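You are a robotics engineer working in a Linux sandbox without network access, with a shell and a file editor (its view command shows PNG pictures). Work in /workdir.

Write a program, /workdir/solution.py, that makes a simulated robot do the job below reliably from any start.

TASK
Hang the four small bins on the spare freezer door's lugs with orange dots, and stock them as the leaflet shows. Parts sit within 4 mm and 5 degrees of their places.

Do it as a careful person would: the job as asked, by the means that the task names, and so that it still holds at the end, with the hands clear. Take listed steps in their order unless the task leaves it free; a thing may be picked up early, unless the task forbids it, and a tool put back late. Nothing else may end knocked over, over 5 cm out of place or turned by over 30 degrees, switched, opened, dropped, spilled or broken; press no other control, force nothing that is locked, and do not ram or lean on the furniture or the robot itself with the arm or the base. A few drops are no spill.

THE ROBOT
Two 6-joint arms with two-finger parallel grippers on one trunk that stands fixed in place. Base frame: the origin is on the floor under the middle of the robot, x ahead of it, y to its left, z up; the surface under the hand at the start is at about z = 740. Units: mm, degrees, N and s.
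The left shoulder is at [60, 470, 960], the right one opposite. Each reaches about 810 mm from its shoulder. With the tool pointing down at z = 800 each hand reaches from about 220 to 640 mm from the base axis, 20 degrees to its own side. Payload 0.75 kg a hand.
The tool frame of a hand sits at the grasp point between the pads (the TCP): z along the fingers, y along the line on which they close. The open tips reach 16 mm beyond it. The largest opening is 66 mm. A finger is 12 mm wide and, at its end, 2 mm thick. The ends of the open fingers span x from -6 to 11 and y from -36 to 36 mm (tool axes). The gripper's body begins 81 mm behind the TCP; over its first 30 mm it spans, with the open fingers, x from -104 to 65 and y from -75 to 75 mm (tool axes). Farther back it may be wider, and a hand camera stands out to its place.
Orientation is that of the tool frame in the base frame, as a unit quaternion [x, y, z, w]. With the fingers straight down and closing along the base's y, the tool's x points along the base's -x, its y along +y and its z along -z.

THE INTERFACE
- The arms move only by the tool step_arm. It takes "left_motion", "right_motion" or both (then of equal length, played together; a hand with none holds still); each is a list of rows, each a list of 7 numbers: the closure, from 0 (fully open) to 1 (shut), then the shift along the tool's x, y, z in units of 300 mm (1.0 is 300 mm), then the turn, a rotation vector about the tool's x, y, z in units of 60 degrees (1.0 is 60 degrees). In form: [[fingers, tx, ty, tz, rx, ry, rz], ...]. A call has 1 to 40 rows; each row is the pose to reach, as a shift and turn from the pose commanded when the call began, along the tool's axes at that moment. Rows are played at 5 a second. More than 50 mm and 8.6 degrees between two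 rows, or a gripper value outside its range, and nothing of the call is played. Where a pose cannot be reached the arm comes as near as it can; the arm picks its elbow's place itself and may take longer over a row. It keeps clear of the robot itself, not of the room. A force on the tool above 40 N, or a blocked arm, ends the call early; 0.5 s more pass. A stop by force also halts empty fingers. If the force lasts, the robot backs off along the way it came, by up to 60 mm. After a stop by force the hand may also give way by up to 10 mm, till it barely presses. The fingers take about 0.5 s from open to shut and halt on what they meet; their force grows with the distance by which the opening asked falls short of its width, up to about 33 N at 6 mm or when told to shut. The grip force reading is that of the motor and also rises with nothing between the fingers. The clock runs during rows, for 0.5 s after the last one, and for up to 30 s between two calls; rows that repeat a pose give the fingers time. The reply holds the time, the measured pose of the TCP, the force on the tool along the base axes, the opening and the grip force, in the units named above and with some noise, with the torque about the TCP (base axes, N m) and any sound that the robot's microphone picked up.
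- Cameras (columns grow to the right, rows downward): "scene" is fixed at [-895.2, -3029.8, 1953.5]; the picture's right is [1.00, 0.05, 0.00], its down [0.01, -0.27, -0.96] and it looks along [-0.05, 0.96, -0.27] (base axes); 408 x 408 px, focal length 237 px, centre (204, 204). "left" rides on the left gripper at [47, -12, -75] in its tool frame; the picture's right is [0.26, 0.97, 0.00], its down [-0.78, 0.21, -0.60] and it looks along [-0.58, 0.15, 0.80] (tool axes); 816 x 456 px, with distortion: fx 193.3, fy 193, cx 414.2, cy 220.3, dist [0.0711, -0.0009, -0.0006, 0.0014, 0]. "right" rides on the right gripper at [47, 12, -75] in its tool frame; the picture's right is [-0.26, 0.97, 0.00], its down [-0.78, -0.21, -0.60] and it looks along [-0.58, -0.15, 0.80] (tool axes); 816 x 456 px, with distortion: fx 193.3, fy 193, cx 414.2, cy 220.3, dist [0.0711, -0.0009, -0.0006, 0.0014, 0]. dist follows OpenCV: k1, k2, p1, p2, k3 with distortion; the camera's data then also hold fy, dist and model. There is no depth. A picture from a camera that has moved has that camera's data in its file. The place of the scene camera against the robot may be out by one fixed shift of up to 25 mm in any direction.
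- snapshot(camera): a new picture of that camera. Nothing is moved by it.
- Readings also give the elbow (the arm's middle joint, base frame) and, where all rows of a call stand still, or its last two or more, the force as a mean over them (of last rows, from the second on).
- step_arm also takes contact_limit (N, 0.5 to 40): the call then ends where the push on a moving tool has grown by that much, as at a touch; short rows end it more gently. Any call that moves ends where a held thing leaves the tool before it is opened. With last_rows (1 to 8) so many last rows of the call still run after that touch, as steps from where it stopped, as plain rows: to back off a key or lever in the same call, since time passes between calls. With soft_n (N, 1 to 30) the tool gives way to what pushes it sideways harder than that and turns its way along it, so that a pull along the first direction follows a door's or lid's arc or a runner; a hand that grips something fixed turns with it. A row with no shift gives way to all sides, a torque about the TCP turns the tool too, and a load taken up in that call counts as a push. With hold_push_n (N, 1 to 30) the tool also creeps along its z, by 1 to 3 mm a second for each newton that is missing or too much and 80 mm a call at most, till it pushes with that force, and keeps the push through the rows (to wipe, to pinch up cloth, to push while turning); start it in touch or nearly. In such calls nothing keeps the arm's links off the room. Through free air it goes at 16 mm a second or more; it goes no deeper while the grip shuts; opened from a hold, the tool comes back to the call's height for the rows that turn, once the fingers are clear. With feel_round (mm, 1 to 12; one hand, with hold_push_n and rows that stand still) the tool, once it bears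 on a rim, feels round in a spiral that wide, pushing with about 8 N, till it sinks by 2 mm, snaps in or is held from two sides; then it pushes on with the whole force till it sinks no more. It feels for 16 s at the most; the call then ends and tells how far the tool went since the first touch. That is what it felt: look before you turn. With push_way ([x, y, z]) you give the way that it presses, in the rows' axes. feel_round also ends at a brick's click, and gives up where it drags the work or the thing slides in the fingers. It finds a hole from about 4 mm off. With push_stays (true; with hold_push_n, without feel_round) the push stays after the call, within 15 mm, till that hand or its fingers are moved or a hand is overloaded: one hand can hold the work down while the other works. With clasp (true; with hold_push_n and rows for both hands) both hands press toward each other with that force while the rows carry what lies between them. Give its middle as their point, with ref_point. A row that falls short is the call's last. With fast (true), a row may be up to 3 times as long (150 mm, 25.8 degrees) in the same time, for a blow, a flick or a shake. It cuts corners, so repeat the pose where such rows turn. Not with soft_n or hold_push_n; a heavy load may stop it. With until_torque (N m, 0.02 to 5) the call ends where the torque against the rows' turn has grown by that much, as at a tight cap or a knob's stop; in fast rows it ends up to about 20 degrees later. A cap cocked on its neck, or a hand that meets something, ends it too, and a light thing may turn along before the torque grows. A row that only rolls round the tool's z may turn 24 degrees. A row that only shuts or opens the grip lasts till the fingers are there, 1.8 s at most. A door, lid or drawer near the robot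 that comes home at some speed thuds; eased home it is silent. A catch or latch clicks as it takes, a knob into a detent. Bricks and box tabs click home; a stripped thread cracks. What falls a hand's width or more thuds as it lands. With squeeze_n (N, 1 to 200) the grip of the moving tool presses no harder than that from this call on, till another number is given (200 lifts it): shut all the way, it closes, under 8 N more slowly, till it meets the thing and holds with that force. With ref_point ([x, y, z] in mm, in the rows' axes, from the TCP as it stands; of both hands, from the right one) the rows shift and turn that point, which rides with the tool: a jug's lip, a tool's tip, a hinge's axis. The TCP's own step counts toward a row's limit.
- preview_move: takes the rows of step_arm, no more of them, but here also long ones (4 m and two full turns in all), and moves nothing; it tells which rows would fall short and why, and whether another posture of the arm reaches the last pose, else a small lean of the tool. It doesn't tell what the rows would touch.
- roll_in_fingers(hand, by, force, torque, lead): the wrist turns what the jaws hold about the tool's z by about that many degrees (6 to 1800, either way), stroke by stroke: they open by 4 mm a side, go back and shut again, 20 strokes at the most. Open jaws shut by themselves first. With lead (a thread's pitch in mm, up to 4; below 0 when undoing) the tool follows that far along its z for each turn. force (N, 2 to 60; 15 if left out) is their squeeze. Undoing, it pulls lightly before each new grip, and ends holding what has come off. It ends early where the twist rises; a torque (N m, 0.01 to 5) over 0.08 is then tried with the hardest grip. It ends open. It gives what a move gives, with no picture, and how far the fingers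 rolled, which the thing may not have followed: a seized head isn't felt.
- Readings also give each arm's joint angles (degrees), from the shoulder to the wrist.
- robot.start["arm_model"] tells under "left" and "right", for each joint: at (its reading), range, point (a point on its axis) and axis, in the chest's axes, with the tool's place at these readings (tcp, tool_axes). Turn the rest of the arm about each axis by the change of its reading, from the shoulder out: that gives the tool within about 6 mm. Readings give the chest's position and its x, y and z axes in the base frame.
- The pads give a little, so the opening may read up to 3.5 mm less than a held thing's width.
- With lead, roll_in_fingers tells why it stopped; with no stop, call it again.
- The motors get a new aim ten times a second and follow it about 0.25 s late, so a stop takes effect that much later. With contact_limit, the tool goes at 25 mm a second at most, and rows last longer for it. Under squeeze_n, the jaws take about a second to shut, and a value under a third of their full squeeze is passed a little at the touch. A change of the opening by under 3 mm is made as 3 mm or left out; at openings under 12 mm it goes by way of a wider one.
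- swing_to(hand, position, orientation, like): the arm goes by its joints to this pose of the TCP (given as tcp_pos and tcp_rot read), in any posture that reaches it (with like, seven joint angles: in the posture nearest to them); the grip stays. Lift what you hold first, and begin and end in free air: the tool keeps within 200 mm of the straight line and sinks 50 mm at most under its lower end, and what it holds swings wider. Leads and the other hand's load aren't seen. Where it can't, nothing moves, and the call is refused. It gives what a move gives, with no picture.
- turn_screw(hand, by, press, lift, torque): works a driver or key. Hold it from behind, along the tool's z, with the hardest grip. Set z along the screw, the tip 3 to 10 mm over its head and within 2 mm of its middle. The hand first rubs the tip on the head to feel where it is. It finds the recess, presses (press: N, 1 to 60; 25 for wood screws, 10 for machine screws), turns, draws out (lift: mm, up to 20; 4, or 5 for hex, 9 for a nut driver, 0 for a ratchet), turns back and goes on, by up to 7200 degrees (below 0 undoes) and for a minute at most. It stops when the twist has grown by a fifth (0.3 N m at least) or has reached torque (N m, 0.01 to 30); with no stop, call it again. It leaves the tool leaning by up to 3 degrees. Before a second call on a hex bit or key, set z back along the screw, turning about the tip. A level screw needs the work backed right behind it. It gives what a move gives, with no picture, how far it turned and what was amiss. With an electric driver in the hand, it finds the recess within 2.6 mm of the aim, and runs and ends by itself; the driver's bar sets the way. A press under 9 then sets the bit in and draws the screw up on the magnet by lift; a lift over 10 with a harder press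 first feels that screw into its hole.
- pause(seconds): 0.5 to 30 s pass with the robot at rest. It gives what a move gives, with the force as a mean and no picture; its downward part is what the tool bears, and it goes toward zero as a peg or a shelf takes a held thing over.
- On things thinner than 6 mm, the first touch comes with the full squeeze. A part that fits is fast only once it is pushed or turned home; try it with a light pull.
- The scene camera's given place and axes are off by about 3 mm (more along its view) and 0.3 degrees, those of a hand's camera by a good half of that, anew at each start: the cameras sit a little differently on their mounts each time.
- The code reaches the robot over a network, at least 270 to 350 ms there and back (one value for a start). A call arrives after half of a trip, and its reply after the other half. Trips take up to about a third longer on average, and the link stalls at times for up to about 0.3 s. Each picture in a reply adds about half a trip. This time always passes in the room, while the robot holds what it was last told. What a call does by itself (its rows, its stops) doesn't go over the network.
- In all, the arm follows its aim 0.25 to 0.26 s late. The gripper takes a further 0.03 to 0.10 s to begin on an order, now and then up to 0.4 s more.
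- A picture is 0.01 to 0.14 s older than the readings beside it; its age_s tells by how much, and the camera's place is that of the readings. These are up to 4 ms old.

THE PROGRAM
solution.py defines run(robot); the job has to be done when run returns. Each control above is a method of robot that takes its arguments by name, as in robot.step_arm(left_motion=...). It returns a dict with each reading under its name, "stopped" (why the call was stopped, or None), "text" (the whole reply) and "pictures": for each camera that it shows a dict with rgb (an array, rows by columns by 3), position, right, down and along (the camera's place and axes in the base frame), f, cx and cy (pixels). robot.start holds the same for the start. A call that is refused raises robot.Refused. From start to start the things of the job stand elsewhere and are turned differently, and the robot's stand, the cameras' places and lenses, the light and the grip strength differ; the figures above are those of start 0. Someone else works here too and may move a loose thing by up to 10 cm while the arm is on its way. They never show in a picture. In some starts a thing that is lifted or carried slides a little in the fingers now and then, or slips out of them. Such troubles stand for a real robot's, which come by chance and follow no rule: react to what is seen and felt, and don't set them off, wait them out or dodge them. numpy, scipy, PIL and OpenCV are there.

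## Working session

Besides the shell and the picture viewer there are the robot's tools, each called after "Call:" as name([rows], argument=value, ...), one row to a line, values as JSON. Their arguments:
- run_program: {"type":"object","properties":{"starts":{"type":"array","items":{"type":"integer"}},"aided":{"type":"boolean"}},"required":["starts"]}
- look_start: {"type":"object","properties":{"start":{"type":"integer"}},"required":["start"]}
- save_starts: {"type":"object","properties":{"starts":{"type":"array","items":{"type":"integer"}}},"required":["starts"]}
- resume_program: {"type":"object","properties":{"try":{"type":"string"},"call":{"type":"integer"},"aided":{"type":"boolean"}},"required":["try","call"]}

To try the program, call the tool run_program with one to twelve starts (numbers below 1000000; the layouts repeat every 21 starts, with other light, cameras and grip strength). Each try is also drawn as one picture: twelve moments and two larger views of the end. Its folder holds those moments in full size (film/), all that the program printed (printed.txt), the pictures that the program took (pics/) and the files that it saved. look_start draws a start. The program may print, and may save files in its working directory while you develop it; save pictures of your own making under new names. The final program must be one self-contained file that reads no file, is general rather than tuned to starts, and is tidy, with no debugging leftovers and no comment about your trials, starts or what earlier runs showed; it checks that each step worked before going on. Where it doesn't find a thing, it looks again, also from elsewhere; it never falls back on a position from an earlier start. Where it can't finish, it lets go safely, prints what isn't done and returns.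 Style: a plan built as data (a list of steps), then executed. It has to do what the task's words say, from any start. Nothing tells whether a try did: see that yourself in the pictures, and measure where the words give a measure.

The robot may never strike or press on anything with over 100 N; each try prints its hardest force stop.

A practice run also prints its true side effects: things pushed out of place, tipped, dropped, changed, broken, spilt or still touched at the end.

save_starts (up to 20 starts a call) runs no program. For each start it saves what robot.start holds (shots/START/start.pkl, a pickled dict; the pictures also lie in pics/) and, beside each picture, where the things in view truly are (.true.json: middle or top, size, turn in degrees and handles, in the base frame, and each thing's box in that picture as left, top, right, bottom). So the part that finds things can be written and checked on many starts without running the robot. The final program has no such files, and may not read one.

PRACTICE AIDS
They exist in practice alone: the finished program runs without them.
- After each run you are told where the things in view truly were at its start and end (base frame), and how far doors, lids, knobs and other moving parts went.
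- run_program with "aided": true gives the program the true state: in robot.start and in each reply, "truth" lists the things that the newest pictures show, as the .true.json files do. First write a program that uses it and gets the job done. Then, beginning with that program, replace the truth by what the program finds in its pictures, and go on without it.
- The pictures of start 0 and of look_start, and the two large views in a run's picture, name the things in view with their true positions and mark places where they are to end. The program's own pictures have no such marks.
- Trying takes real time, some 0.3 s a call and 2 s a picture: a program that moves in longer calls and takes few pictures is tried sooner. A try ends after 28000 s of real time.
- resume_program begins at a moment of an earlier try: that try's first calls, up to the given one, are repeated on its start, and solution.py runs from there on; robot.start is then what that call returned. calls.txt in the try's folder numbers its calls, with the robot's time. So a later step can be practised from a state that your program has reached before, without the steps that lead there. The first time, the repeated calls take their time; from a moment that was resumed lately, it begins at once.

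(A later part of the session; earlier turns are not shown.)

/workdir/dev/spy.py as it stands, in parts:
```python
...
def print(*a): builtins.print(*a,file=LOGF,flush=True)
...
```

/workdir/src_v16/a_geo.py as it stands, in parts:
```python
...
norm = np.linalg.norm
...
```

View /workdir/runs/058_start66/film.png

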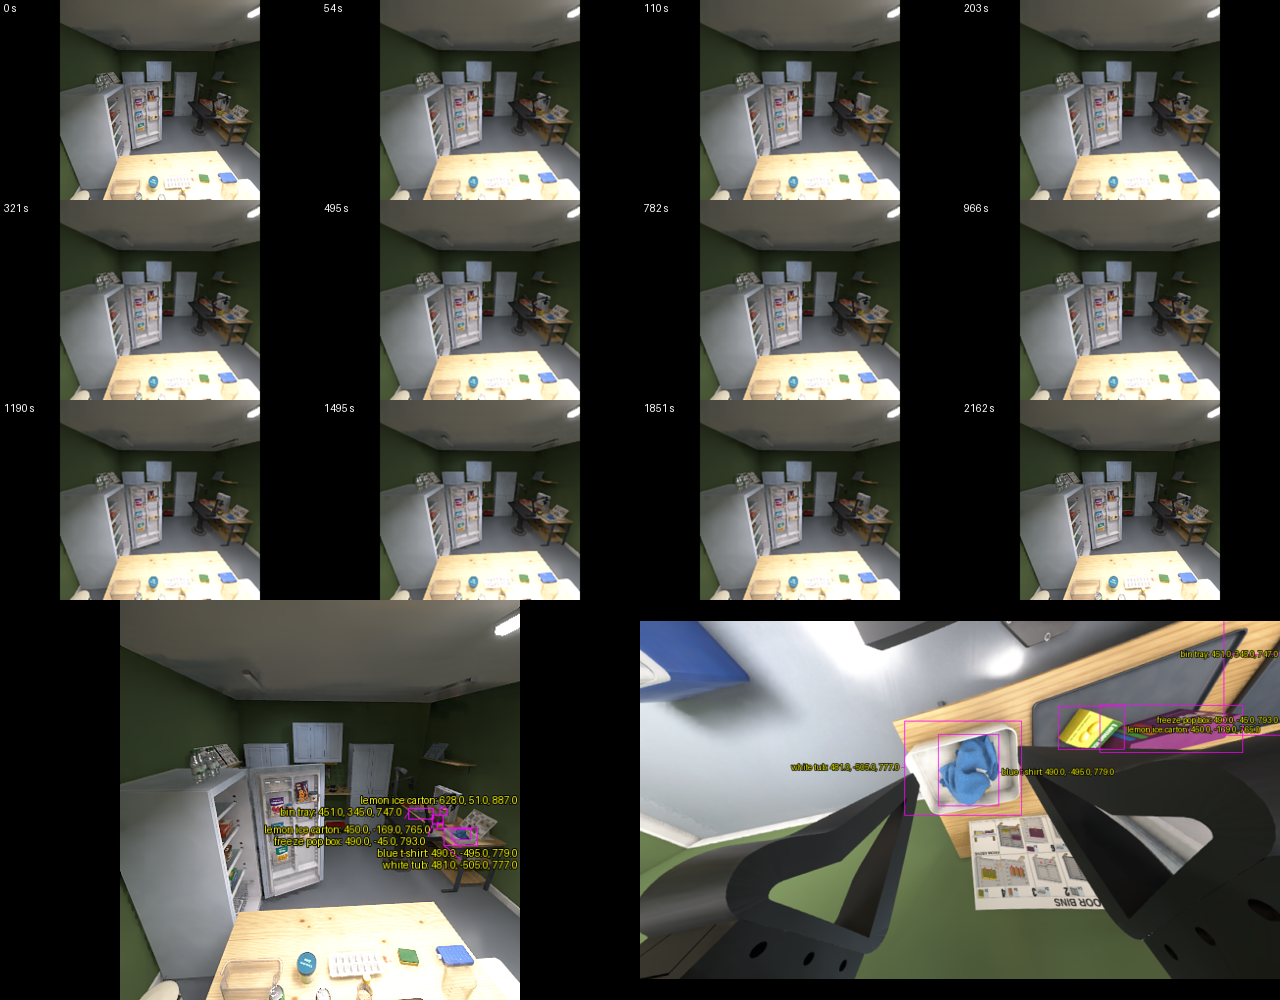

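```bash
cd /workdir; head -3 runs/058_start66/calls.txt | cut -c1-300; grep -n -i "stop\|left the" runs/058_start66/calls.txt | cut -c1-260 | head; ls runs/058_start66; wc -l runs/058_start66/calls.txt; cat src/g_arm.py
```

```text
1 0.9 s swing_to
2 5.1 s step_arm
3 7.0 s step_arm
calls.txt
film
film.png
pics
printed.txt
solution.py
755 runs/058_start66/calls.txt
from f_fit import *

# ------------------------------------------------------------------ motion

LINK_MASSES = np.array([0.8, 0.8, 0.32, 0.41, 0.12, 0.6])    # kg
LINK_MIDDLES = [(0, 0, 0), (20, 0, 220), (0, 0, 105), (0, 0, 50), (0, 0, 40), (0, 0, 85), (0, 0, 0)]
SAG = np.array([0.17, 0.17, 0.19, 0.9, 0.5, 0])              # degrees for each N m
FRICTION = np.array([0.25, 0, 0.4, 0.2, 0.13, 0.25])         # degrees
LOAD_FRICTION = np.array([0, 0.09, 0, 0, 0, 0])              # degrees for each N m
LEAST_BEND, STRETCHED = 28.0, 21.0                           # degrees of the elbow, with and without reach to spare
AMPLE = 12.0                                                 # mm of room beyond which more is no better
JUMP = np.array([0.2, 0.2, 0.25, 0.4, 0.4, 0.4])             # degrees, the least that a joint moves
BEARING = 21.0                                               # N read at the tool that friction does not explain


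def joint_torques(hand, joints, load):
    """The torques (N m) of the arm's weight and of a force on the tool."""
    frames, forces = chain(hand, joints), np.vstack([np.outer(LINK_MASSES, -9.81 * UP), load])
    middles = np.array([apply(frame, middle) for frame, middle in zip(frames, LINK_MIDDLES)])
    torques = []
    for k, (frame, axis) in enumerate(zip(frames, JOINT_AXES)):
        moment = np.cross(middles[k:] - frame[:3, 3], forces[k:]).sum(axis=0) / 1000
        torques.append(moment @ (frame[:3, 2] * MIRROR[hand] if axis == "z" else frame[:3, 1]))
    return np.array(torques)


def roomy(hand, joints):
    """Whether a posture is far from the joints' limits and has the wrist well before the shoulder."""
    frames = chain(hand, joints)
    ahead = (frames[4][:3, 3] - SHOULDER[hand]) @ frames[0][:3, 0]
    return joint_room(joints) > 3 and joints[2] > 35 and ahead > 110


def joint_line(a, b, step):
    count = max(1, int(np.ceil(np.abs(b - a).max() / step)))
    return a + np.linspace(0, 1, count + 1)[1:, None] * (b - a)


class Arm:
    """One arm, driven so that its true tool, not its command, gets where it is sent."""

    def __init__(self, robot, hand):
        self.robot, self.hand = robot, hand
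        self.note(robot.start)
        self.calibration = Calibration(hand, self.read_tool, robot.start["pictures"][hand])
        self.closure, self.command = 0.0, None
        self.bias, self.drag = np.zeros(6), np.zeros(6)    # learnt changes to sag and friction
        self.held, self.hold = None, None    # the thing in the hand, and its pose in the tool's frame
        self.load = np.zeros(3)    # the force (N) on the hand
        self.grasp, self.trail = None, []    # the last grasp, and the postures since it was in free air

    def note(self, reply):
        self.read_tool = shift(reply[f"{self.hand}_tcp_pos"])
        self.read_tool[:3, :3] = Rotation.from_quat(reply[f"{self.hand}_tcp_rot"]).as_matrix()
        self.joints = inverse(self.hand, self.read_tool)
        if np.isnan(self.joints).any():
            self.joints = np.delete(reply[f"{self.hand}_joint angles"], 2)
        self.opening = reply[f"{self.hand}_grip_width"]
        self.bearing = norm(reply[f"{self.hand}_wrist_force"]) > BEARING

    @property
    def tool(self):
        return self.calibration.tool(self.joints)

    def look(self):
        picture = self.robot.snapshot(camera=self.hand)["pictures"][self.hand]
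        view = View(picture, self.calibration, self.opening)
        self.joints = view.joints
        return view

    def lead(self, joints, way):
        """The command that brings the joints here against sag and friction, moving the given way."""
        torques = joint_torques(self.hand, joints, self.load)
        friction = FRICTION + LOAD_FRICTION * abs(torques) + self.drag
        return joints + way * friction - SAG * torques + self.bias

    def take_over(self):
        """Make the commanded pose a known one."""
        command = self.lead(self.joints, 0)
        pose = forward(self.hand, command)
        self.note(self.robot.swing_to(
            hand=self.hand, position=pose[:3, 3].tolist(), like=np.insert(command, 2, 0).tolist(),
            orientation=Rotation.from_matrix(pose[:3, :3]).as_quat().tolist()))
        self.command = command

    def send(self, commands, **options):
        """Play commanded joint angles, one set to a row."""
        for first in range(0, len(commands), 40):
            part = commands[first:first + 40]
            steps = inv(forward(self.hand, self.command)) @ forward(self.hand, np.array(part))
            rows = [[self.closure] + (untwist(step) / np.repeat([300, 60], 3)).tolist() for step in steps]
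            reply = self.robot.step_arm(**{f"{self.hand}_motion": rows}, **options)
            self.note(reply)
            self.command = part[-1]
            astray = abs(np.delete(reply[f"{self.hand}_joint angles"], 2) - self.command).max() > 12
            if reply["stopped"] or astray:
                self.command = None
                raise Trouble(f"the {self.hand} arm was stopped: {reply['stopped'] or 'it left its path'}")

    def follow(self, path, speed, free=True):
        """Follow a path of joint angles at so many mm a row; in free air, learn what it fell short."""
        if self.command is None:
            self.take_over()
        last, way, commands = self.joints, np.zeros(6), [self.command]
        for joints in path:
            way = np.clip(way + (joints - last) / 0.1, -1, 1)
            commands += list(joint_line(commands[-1], self.lead(joints, way), 0.5))
            last = joints
        tools = forward(self.hand, np.array(commands))
        steps = np.array([untwist(step) for step in inv(tools[:-1]) @ tools[1:]])
        lengths = np.max([norm(steps[:, :3], axis=1), 5.5 * norm(steps[:, 3:], axis=1),
                          5 * abs(np.diff(commands, axis=0)).max(axis=1)], axis=0)
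        reached = np.r_[0, np.cumsum(lengths + 1e-6)]
        count = int(reached[-1] / speed) + (4 if reached[-1] > 3 * speed else 2)
        rates = np.minimum(np.minimum(np.arange(count), np.arange(count)[::-1]) + 1, 3)
        marks = np.cumsum(rates) / rates.sum() * reached[-1]
        rows = np.transpose([np.interp(marks, reached, angles) for angles in np.transpose(commands)])
        self.send(list(rows) + [rows[-1]] * 2 + [self.lead(last, 0)])
        if free and not self.bearing:
            short = np.clip(last - self.joints, -0.6, 0.6)
            self.bias = np.clip(self.bias + 0.5 * short * abs(way), -0.9, 0.9)
            self.drag = np.clip(self.drag + 0.15 * short * way, -0.5 * FRICTION - 0.1, 0.5)

    def bear(self, load):
        """Stay in place against a force."""
        self.load = load
        self.follow([self.joints], 4, free=False)

    def draw(self, move, press, pull):
        """Press the fingertips down, and draw them along against a pull until they have made the move."""
        aimed = shift(move) @ self.tool
        goal = apply(aimed, TIPS)
        self.bear(press * UP)
        for count in range(9):
            left = (goal - apply(self.tool, TIPS)) * [1, 1, 0]
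            if left @ unit(move) < 0.6:
                break
            aimed = shift(bool(count) * left) @ aimed
            self.load = press * UP - pull * unit(left)
            self.glide(aimed, speed=2, free=False)
        self.bear(0 * UP)

    def line(self, start, goal, step=8.0):
        """Joint angles along a straight way of the tool; None if it leaves the arm's range."""
        move = untwist(inv(start) @ goal)
        count = int(max(norm(move[:3]), 4 * norm(move[3:])) / step) + 1
        path = self.calibration.joints(start @ np.array([twist(move * k / count) for k in range(count + 1)]))
        reached = joint_room(path) > -5
        if reached[-1] and abs(np.diff(path[reached], axis=0)).max(initial=0) < 3 * step:
            return path[1:][reached[1:]]
        return None

    def glide(self, *goals, speed=10.0, free=True):
        """Go straight from goal to goal."""
        lines = [self.line(start, goal) for start, goal in zip((self.tool,) + goals, goals)]
        if any(line is None for line in lines):
            raise Trouble(f"the {self.hand} arm cannot go straight to its goal")
        self.trail += [self.joints] + list(np.vstack(lines))[:-1]
        self.follow(np.vstack(lines), speed, free)

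    def withdraw(self, goal, speed):
        """Go to a goal from which there is no need to back out. Beyond halfway, stay within reach."""
        half = self.tool @ twist(untwist(inv(self.tool) @ goal) / 2)
        for nearer in 0, 15, 30:
            lines = self.line(self.tool, half), self.line(half, shift(-nearer, 0, 0) @ goal)
            if all(line is not None for line in lines):
                self.trail = []
                return self.follow(np.vstack(lines), speed)
        raise Trouble(f"the {self.hand} arm cannot draw back")

    def retrace(self):
        """Back out along the way by which the hand has glided in."""
        trail, self.trail = self.trail, []
        if trail:
            self.follow(trail[::-1], 8, free=False)

    def settle(self, goal, point=(0, 0, 0), tolerance=1.0, heights=0.3, tries=6):
        """Bring a point of the tool to its goal, unless something is in the way.

        Joints move in jumps, so as few as can be are moved.
        """
        weights = np.array([1, 1, heights, 0.5, 0.5, 0.5])    # for each mm along x, y, z and each degree
        learnt = self.bias, self.drag

        def miss(joints):
            tool = self.calibration.tool(joints)
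            return weights * np.r_[apply(tool, point) - apply(goal, point), untwist(inv(goal) @ tool)[3:]]

        def correction(chosen):
            step = np.zeros(6)
            step[list(chosen)] = np.linalg.lstsq(rates[:, chosen], -now, rcond=0.01)[0]
            too_fine = np.maximum(JUMP - abs(step), 0)[list(chosen)] * norm(rates[:, chosen], axis=0)
            return np.sum((now + rates @ step) ** 2) + np.sum(0.2 + too_fine ** 2), list(step)

        for _ in range(tries):
            now = miss(self.joints)
            if norm(now) < tolerance:
                break
            if norm(now) > 25:
                raise Trouble(f"the {self.hand} arm is far from its goal")
            rates = np.transpose([miss(self.joints + step) - now for step in np.eye(6)])
            _, step = min(correction(chosen) for count in range(1, 7)
                          for chosen in itertools.combinations(range(6), count))
            self.follow([self.joints + step], 10)
            if self.bearing:
                self.bias, self.drag = learnt
                break
        return norm(miss(self.joints))

    def grip(self, opening, squeeze=200, rows=3):
        """Set the fingers to an opening, or shut them on a thing."""
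        if self.command is None:
            self.take_over()
        self.closure = 1 - opening / FULL_OPENING
        self.send([self.command] * rows, squeeze_n=squeeze)

    def grips(self, shape):
        """Whether the shut fingers stand as far apart as the shape holds them."""
        return shape.width[0] < self.opening < shape.width[1]

    def clearance(self, path, solids, skin, far=60.0):
        """Least distance of the forearm, and of points that ride with the tool, from the solids."""
        frames = self.calibration.frames(np.atleast_2d(path))
        far = least_gap(apply(frames[3], FOREARM_SKIN), solids, far)
        return least_gap(apply(frames[6], skin), solids, far)

    def easiest(self, runs, costs, solids, opening, least, bend=LEAST_BEND):
        """Value and index of the best of several runs of tool poses, each with its tightest first.

        The value is the room (mm) that the hand has, less the cost and less for joints near their limits.
        """
        paths = self.calibration.joints(runs)
        limits = np.fmin(joint_room(paths), paths[..., 2] - bend).min(axis=1)
        costs = costs + 0.04 * np.maximum(14 - limits, 0) ** 2
        best, skin = (-np.inf, None), hand_skin(opening)
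        for k in np.argsort(costs):
            needed = max(least, best[0] + costs[k])
            if (limits[k] >= 0 and needed < AMPLE
                    and least_gap(apply(runs[k, 0], skin), solids, needed + 0.1) > needed):
                room = self.clearance(paths[k], solids, skin, AMPLE)
                if room > least:
                    best = max(best, (room - 1.5 * max(4 - room, 0) - costs[k], k), key=lambda pair: pair[0])
        return best

    def skin(self):
        """Points on the hand and on what it holds, in the tool's frame."""
        load = [apply(self.hold, self.held.shape.skin)] if self.held else []
        return np.vstack([hand_skin(self.opening)] + load)

    def rise(self, solids, heights=range(0, 121, 15)):
        """Go straight up until the hand, with what it holds, is well clear of the solids."""
        best, tool, skin = (-np.inf, None), self.tool, self.skin()
        for height in heights:
            path = self.line(tool, shift(0, 0, height) @ tool)
            room = -np.inf if path is None else self.clearance(path[-1], solids, skin, 24)
            if room < best[0] - 3:
                break
            if room > best[0] + 2:
                best = (room, path if height else None)
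        if best[1] is not None:
            self.follow(best[1], 12)

    def vias(self, start, goal):
        """Postures above, behind and beside the direct way between two postures."""
        for share, back, aside, up in itertools.product(
                (0, 0.33, 0.67, 1), (0, 45, 100, 170), (0, -80, 80), (0, 50, 110, 180)):
            direct = start + share * (goal - start)
            joints = self.calibration.joints(shift(-back, aside, up) @ self.calibration.tool(direct))
            if joint_room(joints) > -99 and (back or up):
                yield np.r_[joints[:3], direct[3:]]
                if not aside and abs(joints - direct).max() < 50:
                    yield joints

    def route(self, goal, solids, margin):
        """The shortest path of joint angles to the goal that keeps off the solids, or None."""
        start, skin = self.joints, self.skin()
        ends = [self.clearance(joints, solids, skin) - 2 for joints in (start, goal)]

        def is_open(a, b):
            path = joint_line(a, b, 1.5)
            needed = np.min([np.full(len(path), margin)] + [
                gap + margin / 45 * abs(path - end).max(axis=1) for gap, end in zip(ends, (start, goal))], axis=0)
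            needed = 2 * (needed // 2)
            return all(self.clearance(path[needed == gap], solids, skin, gap + 1) > gap for gap in np.unique(needed))

        if is_open(start, goal):
            return joint_line(start, goal, 4)
        nodes = np.array([start, goal] + [via for via in self.vias(start, goal) if roomy(self.hand, via)
                                          and self.clearance(via, solids, skin, margin + 6) > margin + 5])
        lengths = norm((nodes[:, None] - nodes) * [1, 1, 1, 0.5, 0.5, 0.3], axis=2) + 3
        lengths[0, 1], checked = np.inf, set()
        for _ in range(150):
            _, before = dijkstra(lengths, indices=0, return_predecessors=True)
            stops = [1]
            while stops[0] > 0:
                stops.insert(0, before[stops[0]])
            if stops[0] < 0:
                return None
            for a, b in zip(stops, stops[1:]):
                if (a, b) not in checked and not is_open(nodes[a], nodes[b]):
                    near = [norm(nodes - nodes[end], axis=1) < (12 if end > 1 else 1) for end in (a, b)]
                    lengths[np.ix_(*near)] += 25
                    lengths[a, b] = np.inf
                    break
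                checked.add((a, b))
            else:
                return np.vstack([joint_line(nodes[a], nodes[b], 4) for a, b in zip(stops, stops[1:])])

    def travel(self, goal, solids):
        """Go to a pose round the solids; the tighter the way, the slower."""
        joints = self.calibration.joints(goal)
        if joint_room(joints) < -5:
            raise Trouble(f"the {self.hand} arm cannot reach its goal")
        self.trail = []
        for margin in 24, 14, 8:
            path = self.route(joints, solids, margin)
            if path is not None:
                return self.follow(path, margin if self.held else 1.3 * margin)
        raise Trouble(f"the {self.hand} arm finds no free way")
```

```bash
cd /workdir; cat src/h_grasp.py; cat src/f_fit.py
```

```text
from g_arm import *

# ------------------------------------------------------------------ grasps

# The tool's pose on a thing as it is taken and once it is lifted, the openings to come and to go with,
# and how much room (mm) another grasp may have more before it is preferred.
Grasp = collections.namedtuple("Grasp", "pose lifted coming going cost")
# The poses through which a thing goes, where it comes to rest when let go, and the cost of that way.
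Way = collections.namedtuple("Way", "poses rest cost")

BACK_OFF = shift(0, 0, -50)
LEAVING = np.array([shift(0, 0, -12), shift(0, 0, -25), BACK_OFF])
FINGERTIPS = np.vstack([apply(pose, spaced(a, b, 0.5, ends=True))
                        for pose in finger_poses(0) for a, b, _, _ in FINGER[0].edges()])
BIN_DEPTH = 1.5       # of a hung bin's origin in the door
HOOK_HEIGHT = 44.0    # of the lugs' middle over a hung bin's underside
FLOOR = 5.0           # of the goods over that underside
RAISED = 21.5         # from where it hangs, a bin's hooks pass between the lugs
DROOP = 1.0           # degrees by which a bin hangs from its one wall
MOST_COCK = 15        # degrees between a pack and the fingers that a shallow grip keeps
DRIFT = 1.2           # mm that a bin shifts to the right as it is lowered and let go
RIM = (-35.9, 53.5)   # the inner side and the top of the front rim, from the middle of a bin's floor
SLOPE = 1.5           # degrees by which the floor of a hung bin falls toward its front
LEAN = 1.0            # mm by which a can's middle comes forward on that floor
SKID = 0.7            # mm that a pack skids inward as it stands up, for each degree of tilt beyond 13
HOVER = 8.0           # mm over the floor at which fine aim is taken


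def bin_grasps(pitches):
    """By a side wall, between the hook and the front rim. The flatter the hand, the less deep its bite."""
    for side, pitch, roll in itertools.product((1, -1), pitches, (0, 180)):
        back, front = np.interp(pitch, (40, 55), (-0.5, 4)), np.interp(pitch, (40, 55), (-30, -30 if roll else -33))
        tool = aim((0, side * 86.8, 80), 0, pitch, roll)
        tool = shift(back - apply(tool, FINGER[0].corners)[:, 0].max(), 0, 0) @ tool
        while tool[2, 3] > 57 and FINGER[0].gap(apply(inv(tool), (front, 0, 60)) * [1, 0, 1] + [0, 6, 0]) > 1:
            tool = shift(0, 0, -0.25) @ tool
        drooped = shift(tool[:3, 3]) @ turn("x", -DROOP * side) @ shift(-tool[:3, 3]) @ tool
        bite = BIN.size[2] - apply(tool, FINGERTIPS)[:, 2].min()
        yield Grasp(tool, drooped, 24, 12.5, 0.15 * abs(pitch - 35) + 0.3 * max(13 - bite, 0) ** 2 + 1.5 * (roll == 0))


def edge_on(shape, grasp):
    """Whether the hand's camera is level with a bin's rim, and so sees little of its depth and pitch."""
    return shape is BIN and grasp.pose[2, 0] < 0


def can_grasps():
    """Near the top: only the thin ends of the fingers fit between the cans in a bin."""
    for height, pitch, roll in itertools.product((76, 85, 93), range(0, 75, 5), (0, 180)):
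        tool = aim((0, 0, height), 0, pitch, roll) @ shift(-3.5, 0, -9)
        yield Grasp(tool, tool, FULL_OPENING, 56, 0.02 * pitch + 1.5 * (roll > 0) + 0.012 * (height - 76) ** 2)


def pack_grip(shape, cock, bite, lean, offset, roll):
    """Tool pose and width across a pack's thin side, cocked by so many degrees, the far pad biting so deep.

    A cocked hand leans back from the pack, which the arms need to reach the door. The shallower
    the bite, the more of that lean the grip keeps.
    """
    depth, _, height = shape.size
    turned = turn("y", 180 - cock) @ turn("x", lean) @ turn("z", roll)
    lowest = min(apply(turned, [(-2, 0, 16), (9, 0, 16)]), key=lambda corner: corner[2])
    below = depth * np.tan(np.radians(cock)) + bite
    across = turn("y", -cock)[:3, 0]
    width = across @ [depth, 0, below]
    return shift([-depth / 2, offset, height - below] + across * width / 2 - lowest) @ turned, width


def pack_grasps(shape, bites, offsets=(0,), step=5):
    leans = np.arange(-60, 61, step)
    for (cock, bite), lean, offset, roll in itertools.product(bites, leans, offsets, (90, -90)):
        tool, width = pack_grip(shape, cock, bite, lean, offset, roll)
        lifted, _ = pack_grip(shape, min(cock, MOST_COCK), bite, lean, offset, roll)
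        yield Grasp(tool, lifted, min(width + 20, FULL_OPENING), shape.size[0] + 16,
                    0.02 * abs(lean) + 0.12 * abs(offset) + 30 / bite - 1 + max(cock - MOST_COCK, 0))


# Grasps for carrying a thing to the door, for passing it to another spot of the table, and for a bin that hangs.
CARRYING = {BIN: list(bin_grasps((35, 40, 45, 50, 52.5, 55, 57.5, 60, 65))), CAN: list(can_grasps()),
            CARTON: list(pack_grasps(CARTON, [(15, 8)], (-10, -5, 0, 5, 10), 2.5)),
            BOX: list(pack_grasps(BOX, [(12, 10)], step=2.5))}
PASSING_BITES = [(0, 28), (0, 15), (15, 8), (25, 8)]
PASSING = {BIN: list(bin_grasps(range(15, 65, 5))), CAN: CARRYING[CAN],
           CARTON: list(pack_grasps(CARTON, PASSING_BITES, step=10)),
           BOX: list(pack_grasps(BOX, PASSING_BITES, step=10))}
UNHOOKING = {BIN: [grasp._replace(coming=grasp.going) for grasp in CARRYING[BIN]]}


def twins(shape, pose):
    """The poses at which a shape looks as it does at this one."""
    return pose @ turn("z", np.arange(0, 360, shape.symmetry or 5))


def ways_in(shape, place, setbacks):
    """Ways into a place on the door.

    A pack goes in tilted and stands up when it is let go. A steep one lands too deep, and a carton is hard to
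    draw back from there, so it goes in steeply only after setbacks. The box must lean more, to keep the hand
    off the door's top rail.
    """
    if shape is BIN:
        stations = ((-50, RAISED), (-24, RAISED), (0, RAISED), (0, 0))
        return [Way([place @ shift(x, 0, z) for x, z in stations], place, 0)]
    if shape is CAN:
        stations = ((-60, 104), (0, 104), (0, 62), (0, HOVER), (0, 0))
        return [Way([place @ shift(x + LEAN, 0, z) @ twin for x, z in stations], place, 0)
                for twin in twins(CAN, np.eye(4))]
    ways, half = [], shape.size[0] / 2
    for tilt in range(11, np.clip(16 + 2 * setbacks, 18, 22)) if shape is CARTON else range(14, 21):
        best = -half - SKID * (tilt - 13)
        edge = max(best, RIM[0] + 0.7 + RIM[1] * np.tan(np.radians(tilt)))
        excess = edge - best
        stations = ((RIM[0] - 33, RIM[1] + 18, tilt + 8), (RIM[0] + 11, RIM[1] + 11, tilt + 8),
                    (RIM[0] + 4 + (RIM[1] - 24) * np.tan(np.radians(tilt + 6)), 24, tilt + 6),
                    (edge + 1, HOVER, tilt + 1.5), (edge, 0, tilt))
        ways.append(Way([place @ shift(x, 0, z) @ turn("y", -angle) @ shift(half, 0, 0) for x, z, angle in stations],
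                        place @ shift(excess, 0, 0),
                        0.15 * tilt + 0.5 * max(tilt - 13, 0) + excess * min(excess, 3 if shape is CARTON else 0.8)))
    return ways


def ways_down(shape, pose):
    return [Way([twin @ shift(0, 0, z) for z in (30, HOVER, 0)], twin, 0) for twin in twins(shape, pose)]


def shoves(toward, depth):
    """Tool poses, with costs, at which shut fingertips that reach so deep under the origin bear on it from one side."""
    for heading, pitch, roll in itertools.product(range(-50, 51, 10), range(25, 75, 5), (0, 90, 180, -90)):
        tool = aim((0, 0, 0), heading, pitch, roll)
        points = apply(tool, FINGERTIPS)
        lowest = points[points[:, 2].argmin()]
        below = points[points[:, 2] < lowest[2] + depth]
        touch = below[(below @ toward).argmax()]
        lead = (touch - lowest) @ toward
        if lead < 2.9 * depth and lowest @ tool[:3, 2] > 15:
            touch = np.r_[touch[:2], lowest[2] + depth] + max(4.5 - lead, 0) * toward
            yield shift(-touch) @ tool, 0.05 * pitch + 0.03 * abs(heading) + 1.5 * (lead / depth) ** 2 + (roll != 180)


def presses(way):
    """Tool poses, with costs, at which the pads' ends bear on a top to draw it along a way.

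    A flatter finger would slip, and one nearer to the middle would tip the thing.
    """
    for heading, pitch, behind in itertools.product(range(-50, 51, 10), (25, 30, 35, 40), (12, 8, 4, 0)):
        tool = aim(-behind * way, heading, pitch, 180) @ shift(2, 0, -16)
        yield tool, 0.2 * max(pitch - 30, 0) + 1.5 * (12 - behind)
from e_cal import *

# ---------------------------------------------------------------- finding

GRAZING = 0.25    # a face seen more obliquely than this cosine mirrors the room


def edges_near(shape, pose, pivot, view, solids, spread):
    """Compare a shape's outline with a picture.

    For each mark in view: how its pixel moves across the edge with the pose, how sure its place is,
    the offsets of the picture's edges near it, how likely each is the mark's, and the mark's weight.
    """
    marks = shape.marks
    sight = unit(apply(inv(pose), view.pose[:3, 3]) - marks[:, :3])
    first, second = (sight * marks[:, 6:9]).sum(axis=1), (sight * marks[:, 9:12]).sum(axis=1)
    printed = ~marks[:, 9:12].any(axis=1)
    sharp = (marks[:, 6:9] * marks[:, 9:12]).sum(axis=1) < 0.5
    first, second = first > GRAZING * sharp, second > GRAZING * sharp
    crease = sharp & first & second
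    shown = np.where(printed, first, crease | (first != second))
    shown[shown] = view.shows(apply(pose, marks[shown, :3]), solids)
    marks, crease = marks[shown], crease[shown]

    points = apply(pose, marks[:, :3])
    pixels, ahead, outside = view.project(np.array(
        [points] + [apply(pose, marks[:, :3] + 0.5 * marks[:, way]) for way in (np.s_[3:6], np.s_[12:15])]))
    normals = unit(ahead - pixels) @ [[0, 1], [-1, 0]]
    normals *= np.sign((normals * (outside - pixels)).sum(axis=1, keepdims=True))
    nudges = np.array([pivot @ twist(0.1 * step) @ inv(pivot) for step in np.eye(6)])
    rates = 10 * ((view.project(apply(nudges, points)) - pixels) * normals).sum(axis=2).T
    blur = np.hypot(norm(rates * spread, axis=1), 0.6).clip(max=16)

    reach = int(2.5 * blur.max(initial=0)) + 4
    steps = np.arange(-reach, reach + 1.0)
    line = pixels[:, None] + steps[:, None] * normals[:, None]
    colours, tint = view.colours(line), view.tint(marks[:, 15], line)
    change = norm(colours[:, 2:] - colours[:, :-2], axis=2)
    before, peak, after = change[:, :-2], change[:, 1:-1], change[:, 2:]
    offsets = steps[2:-2] + 0.5 * (after - before) / np.maximum(2 * peak - before - after, 1e-6)
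    inner, outer = np.maximum(tint[:, :-4], tint[:, 1:-3]), tint[:, 4:]
    clear = sample(view.clear, line) > 0.7
    likely = (ramp(peak / (colours[:, 2:-2].max(axis=2) + 0.1), 0.025, 0.2) * np.sqrt(inner)
              * np.where(crease[:, None], outer, 1 - np.where(marks[:, 15:] == GREY, 0, 0.75) * outer)
              * (peak > before) * (peak >= after) * clear[:, :-4] * clear[:, 4:])
    weights = (4 * norm(ahead - pixels, axis=1)).clip(max=1) * np.where(crease, 0.5, 1)
    return rates, blur, offsets.clip(-reach, reach), likely, weights


class Fit:
    """The pose at which a shape lies best on the edges in some pictures.

    The spread tells how far the first guess may be off, as shifts and turns in the pivot's frame.
    """

    def __init__(self, shape, guess, views, spread, solids=(), pivot=None):
        start = guess @ shape.middle if pivot is None else pivot
        spread, state, local = np.array(spread, float), np.zeros(6), inv(start) @ guess
        for scale in 1, 0.8, 0.6, 0.4, 0.25, 0.15, 0.08, 0.04, 0, 0:
            pivot = start @ twist(state)
            firmness, pull = np.diag(spread ** -2), -state / spread ** 2
            agreed = self.seen = 0.0
            for view in views:
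                rates, blur, offsets, likely, weights = edges_near(
                    shape, pivot @ local, pivot, view, solids, scale * spread)
                shares = likely * np.exp(-0.5 * (offsets / blur[:, None]) ** 2)
                total = shares.sum(axis=1)
                trust = 0.3 * weights / (total + 0.15) / blur ** 2
                firmness = firmness + rates.T @ (rates * (trust * total)[:, None])
                pull = pull + rates.T @ (trust * (shares * offsets).sum(axis=1))
                agreed += weights @ (likely * (abs(offsets) < 1.2)).sum(axis=1).clip(max=0.3) / 0.3
                self.seen += weights.sum()
            state = state + np.linalg.solve(firmness, pull)
        self.pose = start @ twist(state) @ local
        self.edges = agreed / (self.seen + 3)
        self.colour = support(shape, self.pose[None], views, solids)[0]


def support(shape, poses, views, solids=()):
    """For each pose, how well the pictures show the shape's colours there, up to 1."""
    coat = shape.coat
    points = apply(poses, coat[:, :3]).swapaxes(0, 1)
    normals = (coat[:, 3:6] @ poses[:, :3, :3].swapaxes(1, 2)).swapaxes(0, 1)
    sums, counts = np.zeros((2,) + points.shape[:2])
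    for view in views:
        facing = (normals * unit(view.pose[:3, 3] - points)).sum(axis=2)
        shown = view.shows(points, solids) * np.where(normals.any(axis=2), ramp(facing, 0.1, 0.5), 1)
        sums += shown * view.tint(coat[:, 6], view.project(points))
        counts += shown
    has, lacks = coat[:, 7] > 0, coat[:, 7] < 0
    return (sums[has].sum(axis=0) / (counts[has].sum(axis=0) + 2)
            - sums[lacks].sum(axis=0) / (counts[lacks].sum(axis=0) + 2))


def best_views(views, points, solids, count=7):
    """The views that show most of the points, and from nearest."""
    worth = [np.sum(view.shows(points, solids) / norm(points - view.pose[:3, 3], axis=1)) for view in views]
    return [views[k] for k in np.argsort(worth)[-count:]]


def guesses(shape, views, solids, count, height):
    """Poses at which the shape, standing so high among the solids, may be."""
    hearts = np.array(list(itertools.product(range(320, 720, 4), range(-420, 660, 4), [height + shape.heart[2]])))
    shown = np.array([view.shows(hearts, solids) for view in views])
    tinted = np.array([sample(view.tints[shape.tint], view.project(hearts)) for view in views])
    votes = (tinted * shown).sum(axis=0) / (shown.sum(axis=0) + 0.5)
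    turns = turn("z", np.arange(0, shape.symmetry or 1, 6 if shape is BIN else 15)) @ shift(-np.array(shape.heart))
    hearts = hearts[np.argsort(-votes)[:min(40000 // len(turns), (votes > 0.15).sum())]]
    if not len(hearts):
        return []
    poses = (np.array([shift(heart) for heart in hearts])[:, None] @ turns).reshape(-1, 4, 4)
    values, cells = np.zeros(len(poses)), (poses[:, :2, 3] // 120) @ [1, 100]
    for cell in np.unique(cells):
        part = poses[cells == cell]
        values[cells == cell] = support(shape, part, best_views(views, part[::20, :3, 3] + [0, 0, 50], solids))
    found = []
    while len(found) < count and values.max() > 0.2:
        found.append(poses[values.argmax()])
        values[norm(poses[:, :3, 3] - found[-1][:3, 3], axis=1) < 25] = 0
    return found
```

```bash
cd /workdir; cat > dev/judge58.py <<'E'
import numpy as np
R={63:([(628,9),(627,8),(627,222),(627,224)],[(626,280),(627,222),(625,166)],[(629,-35),(627,50)],(627,223)),
64:([(627,10),(627,8),(627,221),(627,223)],[(627,280),(627,223),(628,166)],[(628,-35),(628,49)],(628,223)),
65:([(627,10),(627,7),(627,221),(627,222)],[(627,278),(628,222),(629,166)],[(630,-34),(629,51)],(628,223)),
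67:([(627,7),(627,7),(627,222),(627,222)],[(627,279),(628,222),(629,166)],[(629,-34),(628,51)],(628,224)),
68:([(628,9),(627,7),(627,223),(627,224)],[(629,279),(627,223),(628,166)],[(629,-35),(628,50)],(629,225)),
69:([(627,10),(627,7),(627,223),(627,222)],[(626,280),(628,223),(629,165)],[(628,-34),(627,50)],(626,223)),
70:([(628,8),(627,9),(627,224),(627,223)],[(627,280),(628,223),(628,167)],[(628,-34),(627,50)],(628,225)),
71:([(628,7),(627,7),(627,221),(627,223)],[(627,279),(627,223),(629,167)],[(628,-36),(628,51)],(627,223)),
72:([(628,8),(627,7),(627,223),(627,224)],[(626,281),(627,225),(628,167)],[(627,-34),(628,50)],(628,223)),
73:([(627,10),(627,7),(627,223),(627,221)],[(627,279),(627,222),(627,165)],[(627,-36),(628,51)],(627,224)),
74:([(628,8),(627,7),(627,221),(627,222)],[(627,278),(626,223),(628,165)],[(628,-35),(626,51)],(627,222))}
T=[(627.5,8.5)]*2+[(627.5,223.5)]*2+[(628.4,280.5),(628.4,223.5),(628.4,166.5),(628.4,-33.5),(628.4,50.5),(628.4,223.5)]
for s,(b,c,k,x) in R.items():
    e=np.linalg.norm(np.array(b+c+k+[x])-T,axis=1); print(s,e.round(1),'max',e.max().round(1))
E
python3 dev/judge58.py
```

```text
63 [0.7 0.7 1.6 0.7 2.5 2.1 3.4 1.6 1.5 1.5] max 3.4
64 [1.6 0.7 2.5 0.7 1.5 1.5 0.6 1.6 1.6 0.6] max 2.5
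65 [1.6 1.6 2.5 1.6 2.9 1.6 0.8 1.7 0.8 0.6] max 2.9
67 [1.6 1.6 1.6 1.6 2.1 1.6 0.8 0.8 0.6 0.6] max 2.1
68 [0.7 1.6 0.7 0.7 1.6 1.5 0.6 1.6 0.6 1.6] max 1.6
69 [1.6 1.6 0.7 1.6 2.5 0.6 1.6 0.6 1.5 2.5] max 2.5
70 [0.7 0.7 0.7 0.7 1.5 0.6 0.6 0.6 1.5 1.6] max 1.6
71 [1.6 1.6 2.5 0.7 2.1 1.5 0.8 2.5 0.6 1.5] max 2.5
72 [0.7 1.6 0.7 0.7 2.5 2.1 0.6 1.5 0.6 0.6] max 2.5
73 [1.6 1.6 0.7 2.5 2.1 2.1 2.1 2.9 0.6 1.5] max 2.9
74 [0.7 1.6 2.5 1.6 2.9 2.5 1.6 1.6 2.5 2.1] max 2.9
```

```bash
cd /workdir; ls runs/058_start66/pics | wc -l; ls runs/058_start66/pics | grep png | tr '\n' ' ' | cut -c1-4000; echo; awk '{print $1,$2,$4}' runs/058_start66/calls.txt | sed -n '400,520p' | tr '\n' ';'; cat dev/mont.py
```

```text
496
000_left.png 000_right.png 000_scene.png 005_left.png 008_left.png 010_left.png 013_left.png 016_left.png 018_left.png 021_left.png 024_left.png 027_left.png 029_left.png 032_left.png 034_left.png 041_right.png 044_right.png 046_right.png 049_right.png 051_right.png 055_right.png 057_right.png 060_right.png 062_right.png 065_right.png 067_right.png 070_right.png 072_right.png 078_left.png 084_left.png 086_left.png 090_left.png 095_left.png 099_left.png 115_left.png 118_left.png 123_left.png 125_left.png 129_left.png 135_left.png 138_left.png 146_left.png 151_left.png 155_left.png 162_left.png 166_left.png 234_left.png 245_left.png 249_left.png 252_left.png 254_left.png 257_right.png 259_right.png 261_right.png 263_right.png 268_left.png 270_left.png 275_left.png 279_left.png 284_left.png 291_left.png 295_left.png 298_left.png 300_left.png 307_left.png 311_left.png 315_left.png 319_left.png 321_left.png 325_left.png 329_left.png 333_left.png 335_left.png 337_left.png 340_left.png 342_left.png 348_left.png 351_left.png 356_left.png 361_left.png 364_left.png 368_right.png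 370_right.png 373_right.png 377_right.png 383_right.png 388_left.png 390_left.png 400_left.png 402_left.png 404_left.png 408_right.png 410_right.png 412_right.png 415_right.png 419_left.png 421_left.png 425_left.png 428_left.png 433_left.png 439_left.png 442_left.png 446_left.png 458_left.png 460_left.png 462_left.png 464_left.png 466_left.png 468_left.png 470_left.png 472_left.png 476_left.png 481_left.png 488_left.png 490_left.png 492_left.png 494_left.png 496_left.png 500_left.png 506_right.png 509_right.png 513_right.png 521_left.png 523_left.png 525_left.png 528_right.png 531_right.png 533_right.png 535_right.png 538_left.png 540_left.png 542_left.png 545_right.png 547_right.png 549_right.png 551_right.png 555_left.png 557_left.png 559_left.png 562_right.png 564_right.png 566_right.png 568_right.png 572_left.png 574_left.png 576_left.png 579_right.png 581_right.png 583_right.png 585_right.png 588_left.png 590_left.png 592_left.png 596_right.png 598_right.png 600_right.png 602_right.png 605_left.png 607_left.png 609_left.png 612_right.png 614_right.png 616_right.png 618_right.png 622_left.png 624_left.png 626_left.png 629_right.png 631_right.png 633_right.png 635_right.png 638_left.png 640_left.png 642_left.png 645_right.png 647_right.png 650_right.png 652_right.png 655_left.png 657_left.png 659_left.png 662_right.png 664_right.png 666_right.png 668_right.png 672_left.png 674_left.png 676_left.png 679_right.png 681_right.png 683_right.png 685_right.png 688_left.png 690_left.png 692_left.png 695_right.png 697_right.png 699_right.png 701_right.png 705_left.png 707_left.png 709_left.png 712_right.png 714_right.png 716_right.png 718_right.png 721_left.png 723_left.png 725_left.png 728_right.png 731_right.png 733_right.png 735_right.png 738_left.png 740_left.png 742_left.png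 745_right.png 747_right.png 749_right.png 751_right.png 754_left.png 756_left.png 758_left.png 761_right.png 764_right.png 766_right.png 768_right.png 771_left.png 773_left.png 775_left.png 778_right.png 780_right.png 782_right.png 784_right.png 787_left.png 789_left.png 791_left.png 795_right.png 797_right.png 799_right.png 801_right.png 804_left.png 806_left.png 808_left.png 811_right.png 813_right.png 815_right.png 817_right.png 

400 1016.3 step_arm;401 1018.1 step_arm;402 1020.1 step_arm;403 1023.1 step_arm;404 1026.2 step_arm;405 1026.5 snapshot;406 1029.6 step_arm;407 1029.9 snapshot;408 1033.1 step_arm;409 1033.4 snapshot;410 1035.8 step_arm;411 1036.2 snapshot;412 1039.2 step_arm;413 1039.5 snapshot;414 1042.6 step_arm;415 1042.9 snapshot;416 1045.9 step_arm;417 1046.3 snapshot;418 1049.4 step_arm;419 1049.9 snapshot;420 1053.3 step_arm;421 1057.2 step_arm;422 1059.4 step_arm;423 1059.7 snapshot;424 1062.0 step_arm;425 1071.2 step_arm;426 1073.4 step_arm;427 1073.8 snapshot;428 1076.2 step_arm;429 1079.4 step_arm;430 1081.4 step_arm;431 1083.3 step_arm;432 1086.8 step_arm;433 1089.6 step_arm;434 1090.0 snapshot;435 1092.4 step_arm;436 1092.8 snapshot;437 1095.4 step_arm;438 1095.7 snapshot;439 1098.7 step_arm;440 1099.1 snapshot;441 1101.5 step_arm;442 1101.9 snapshot;443 1105.3 step_arm;444 1108.6 step_arm;445 1110.8 step_arm;446 1111.1 snapshot;447 1122.5 step_arm;448 1123.8 step_arm;449 1125.6 step_arm;450 1130.5 step_arm;451 1130.8 snapshot;452 1132.8 step_arm;453 1136.1 step_arm;454 1136.5 snapshot;455 1138.5 step_arm;456 1142.1 step_arm;457 1145.6 step_arm;458 1145.9 snapshot;459 1148.2 step_arm;460 1152.2 step_arm;461 1153.3 swing_to;462 1155.6 step_arm;463 1160.0 step_arm;464 1164.5 step_arm;465 1166.3 step_arm;466 1166.7 snapshot;467 1171.7 step_arm;468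 1172.0 snapshot;469 1175.5 step_arm;470 1175.9 snapshot;471 1179.7 step_arm;472 1185.3 step_arm;473 1185.6 snapshot;474 1190.0 step_arm;475 1190.4 snapshot;476 1194.0 step_arm;477 1194.3 snapshot;478 1197.6 step_arm;479 1197.9 snapshot;480 1211.4 step_arm;481 1215.3 step_arm;482 1215.6 snapshot;483 1220.8 step_arm;484 1221.2 snapshot;485 1224.2 step_arm;486 1224.5 snapshot;487 1227.9 step_arm;488 1234.1 step_arm;489 1234.4 snapshot;490 1238.2 step_arm;491 1238.6 snapshot;492 1242.0 step_arm;493 1242.3 snapshot;494 1245.5 step_arm;495 1245.8 snapshot;496 1260.8 step_arm;497 1265.8 step_arm;498 1266.2 snapshot;499 1270.6 step_arm;500 1270.9 snapshot;501 1274.5 step_arm;502 1274.8 snapshot;503 1278.4 step_arm;504 1283.3 step_arm;505 1283.6 snapshot;506 1288.5 step_arm;507 1288.8 snapshot;508 1292.7 step_arm;509 1293.0 snapshot;510 1296.3 step_arm;511 1296.7 snapshot;512 1329.5 step_arm;513 1334.0 step_arm;514 1334.3 snapshot;515 1339.3 step_arm;516 1339.6 snapshot;517 1343.2 step_arm;518 1343.6 snapshot;519 1347.4 step_arm;520 1352.8 step_arm;import sys,cv2,numpy as np,glob
run=sys.argv[1]; ims=[]
for n in sys.argv[2:]:
    f=[f for f in glob.glob(f'/workdir/runs/{run}/pics/{int(n):03d}_*.png')][0]
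    im=cv2.imread(f); cv2.putText(im,f.split('/')[-1],(5,20),0,0.7,(0,255,255),2); ims.append(im)
while len(ims)%2: ims.append(0*ims[0])
cv2.imwrite('/workdir/pics/m.png',np.vstack([np.hstack(ims[i:i+2]) for i in range(0,len(ims),2)]))
```

```bash
cd /workdir/dev; python3 mont.py 058_start66 500 506 509 513 528 533
```

```text
(no output)
```

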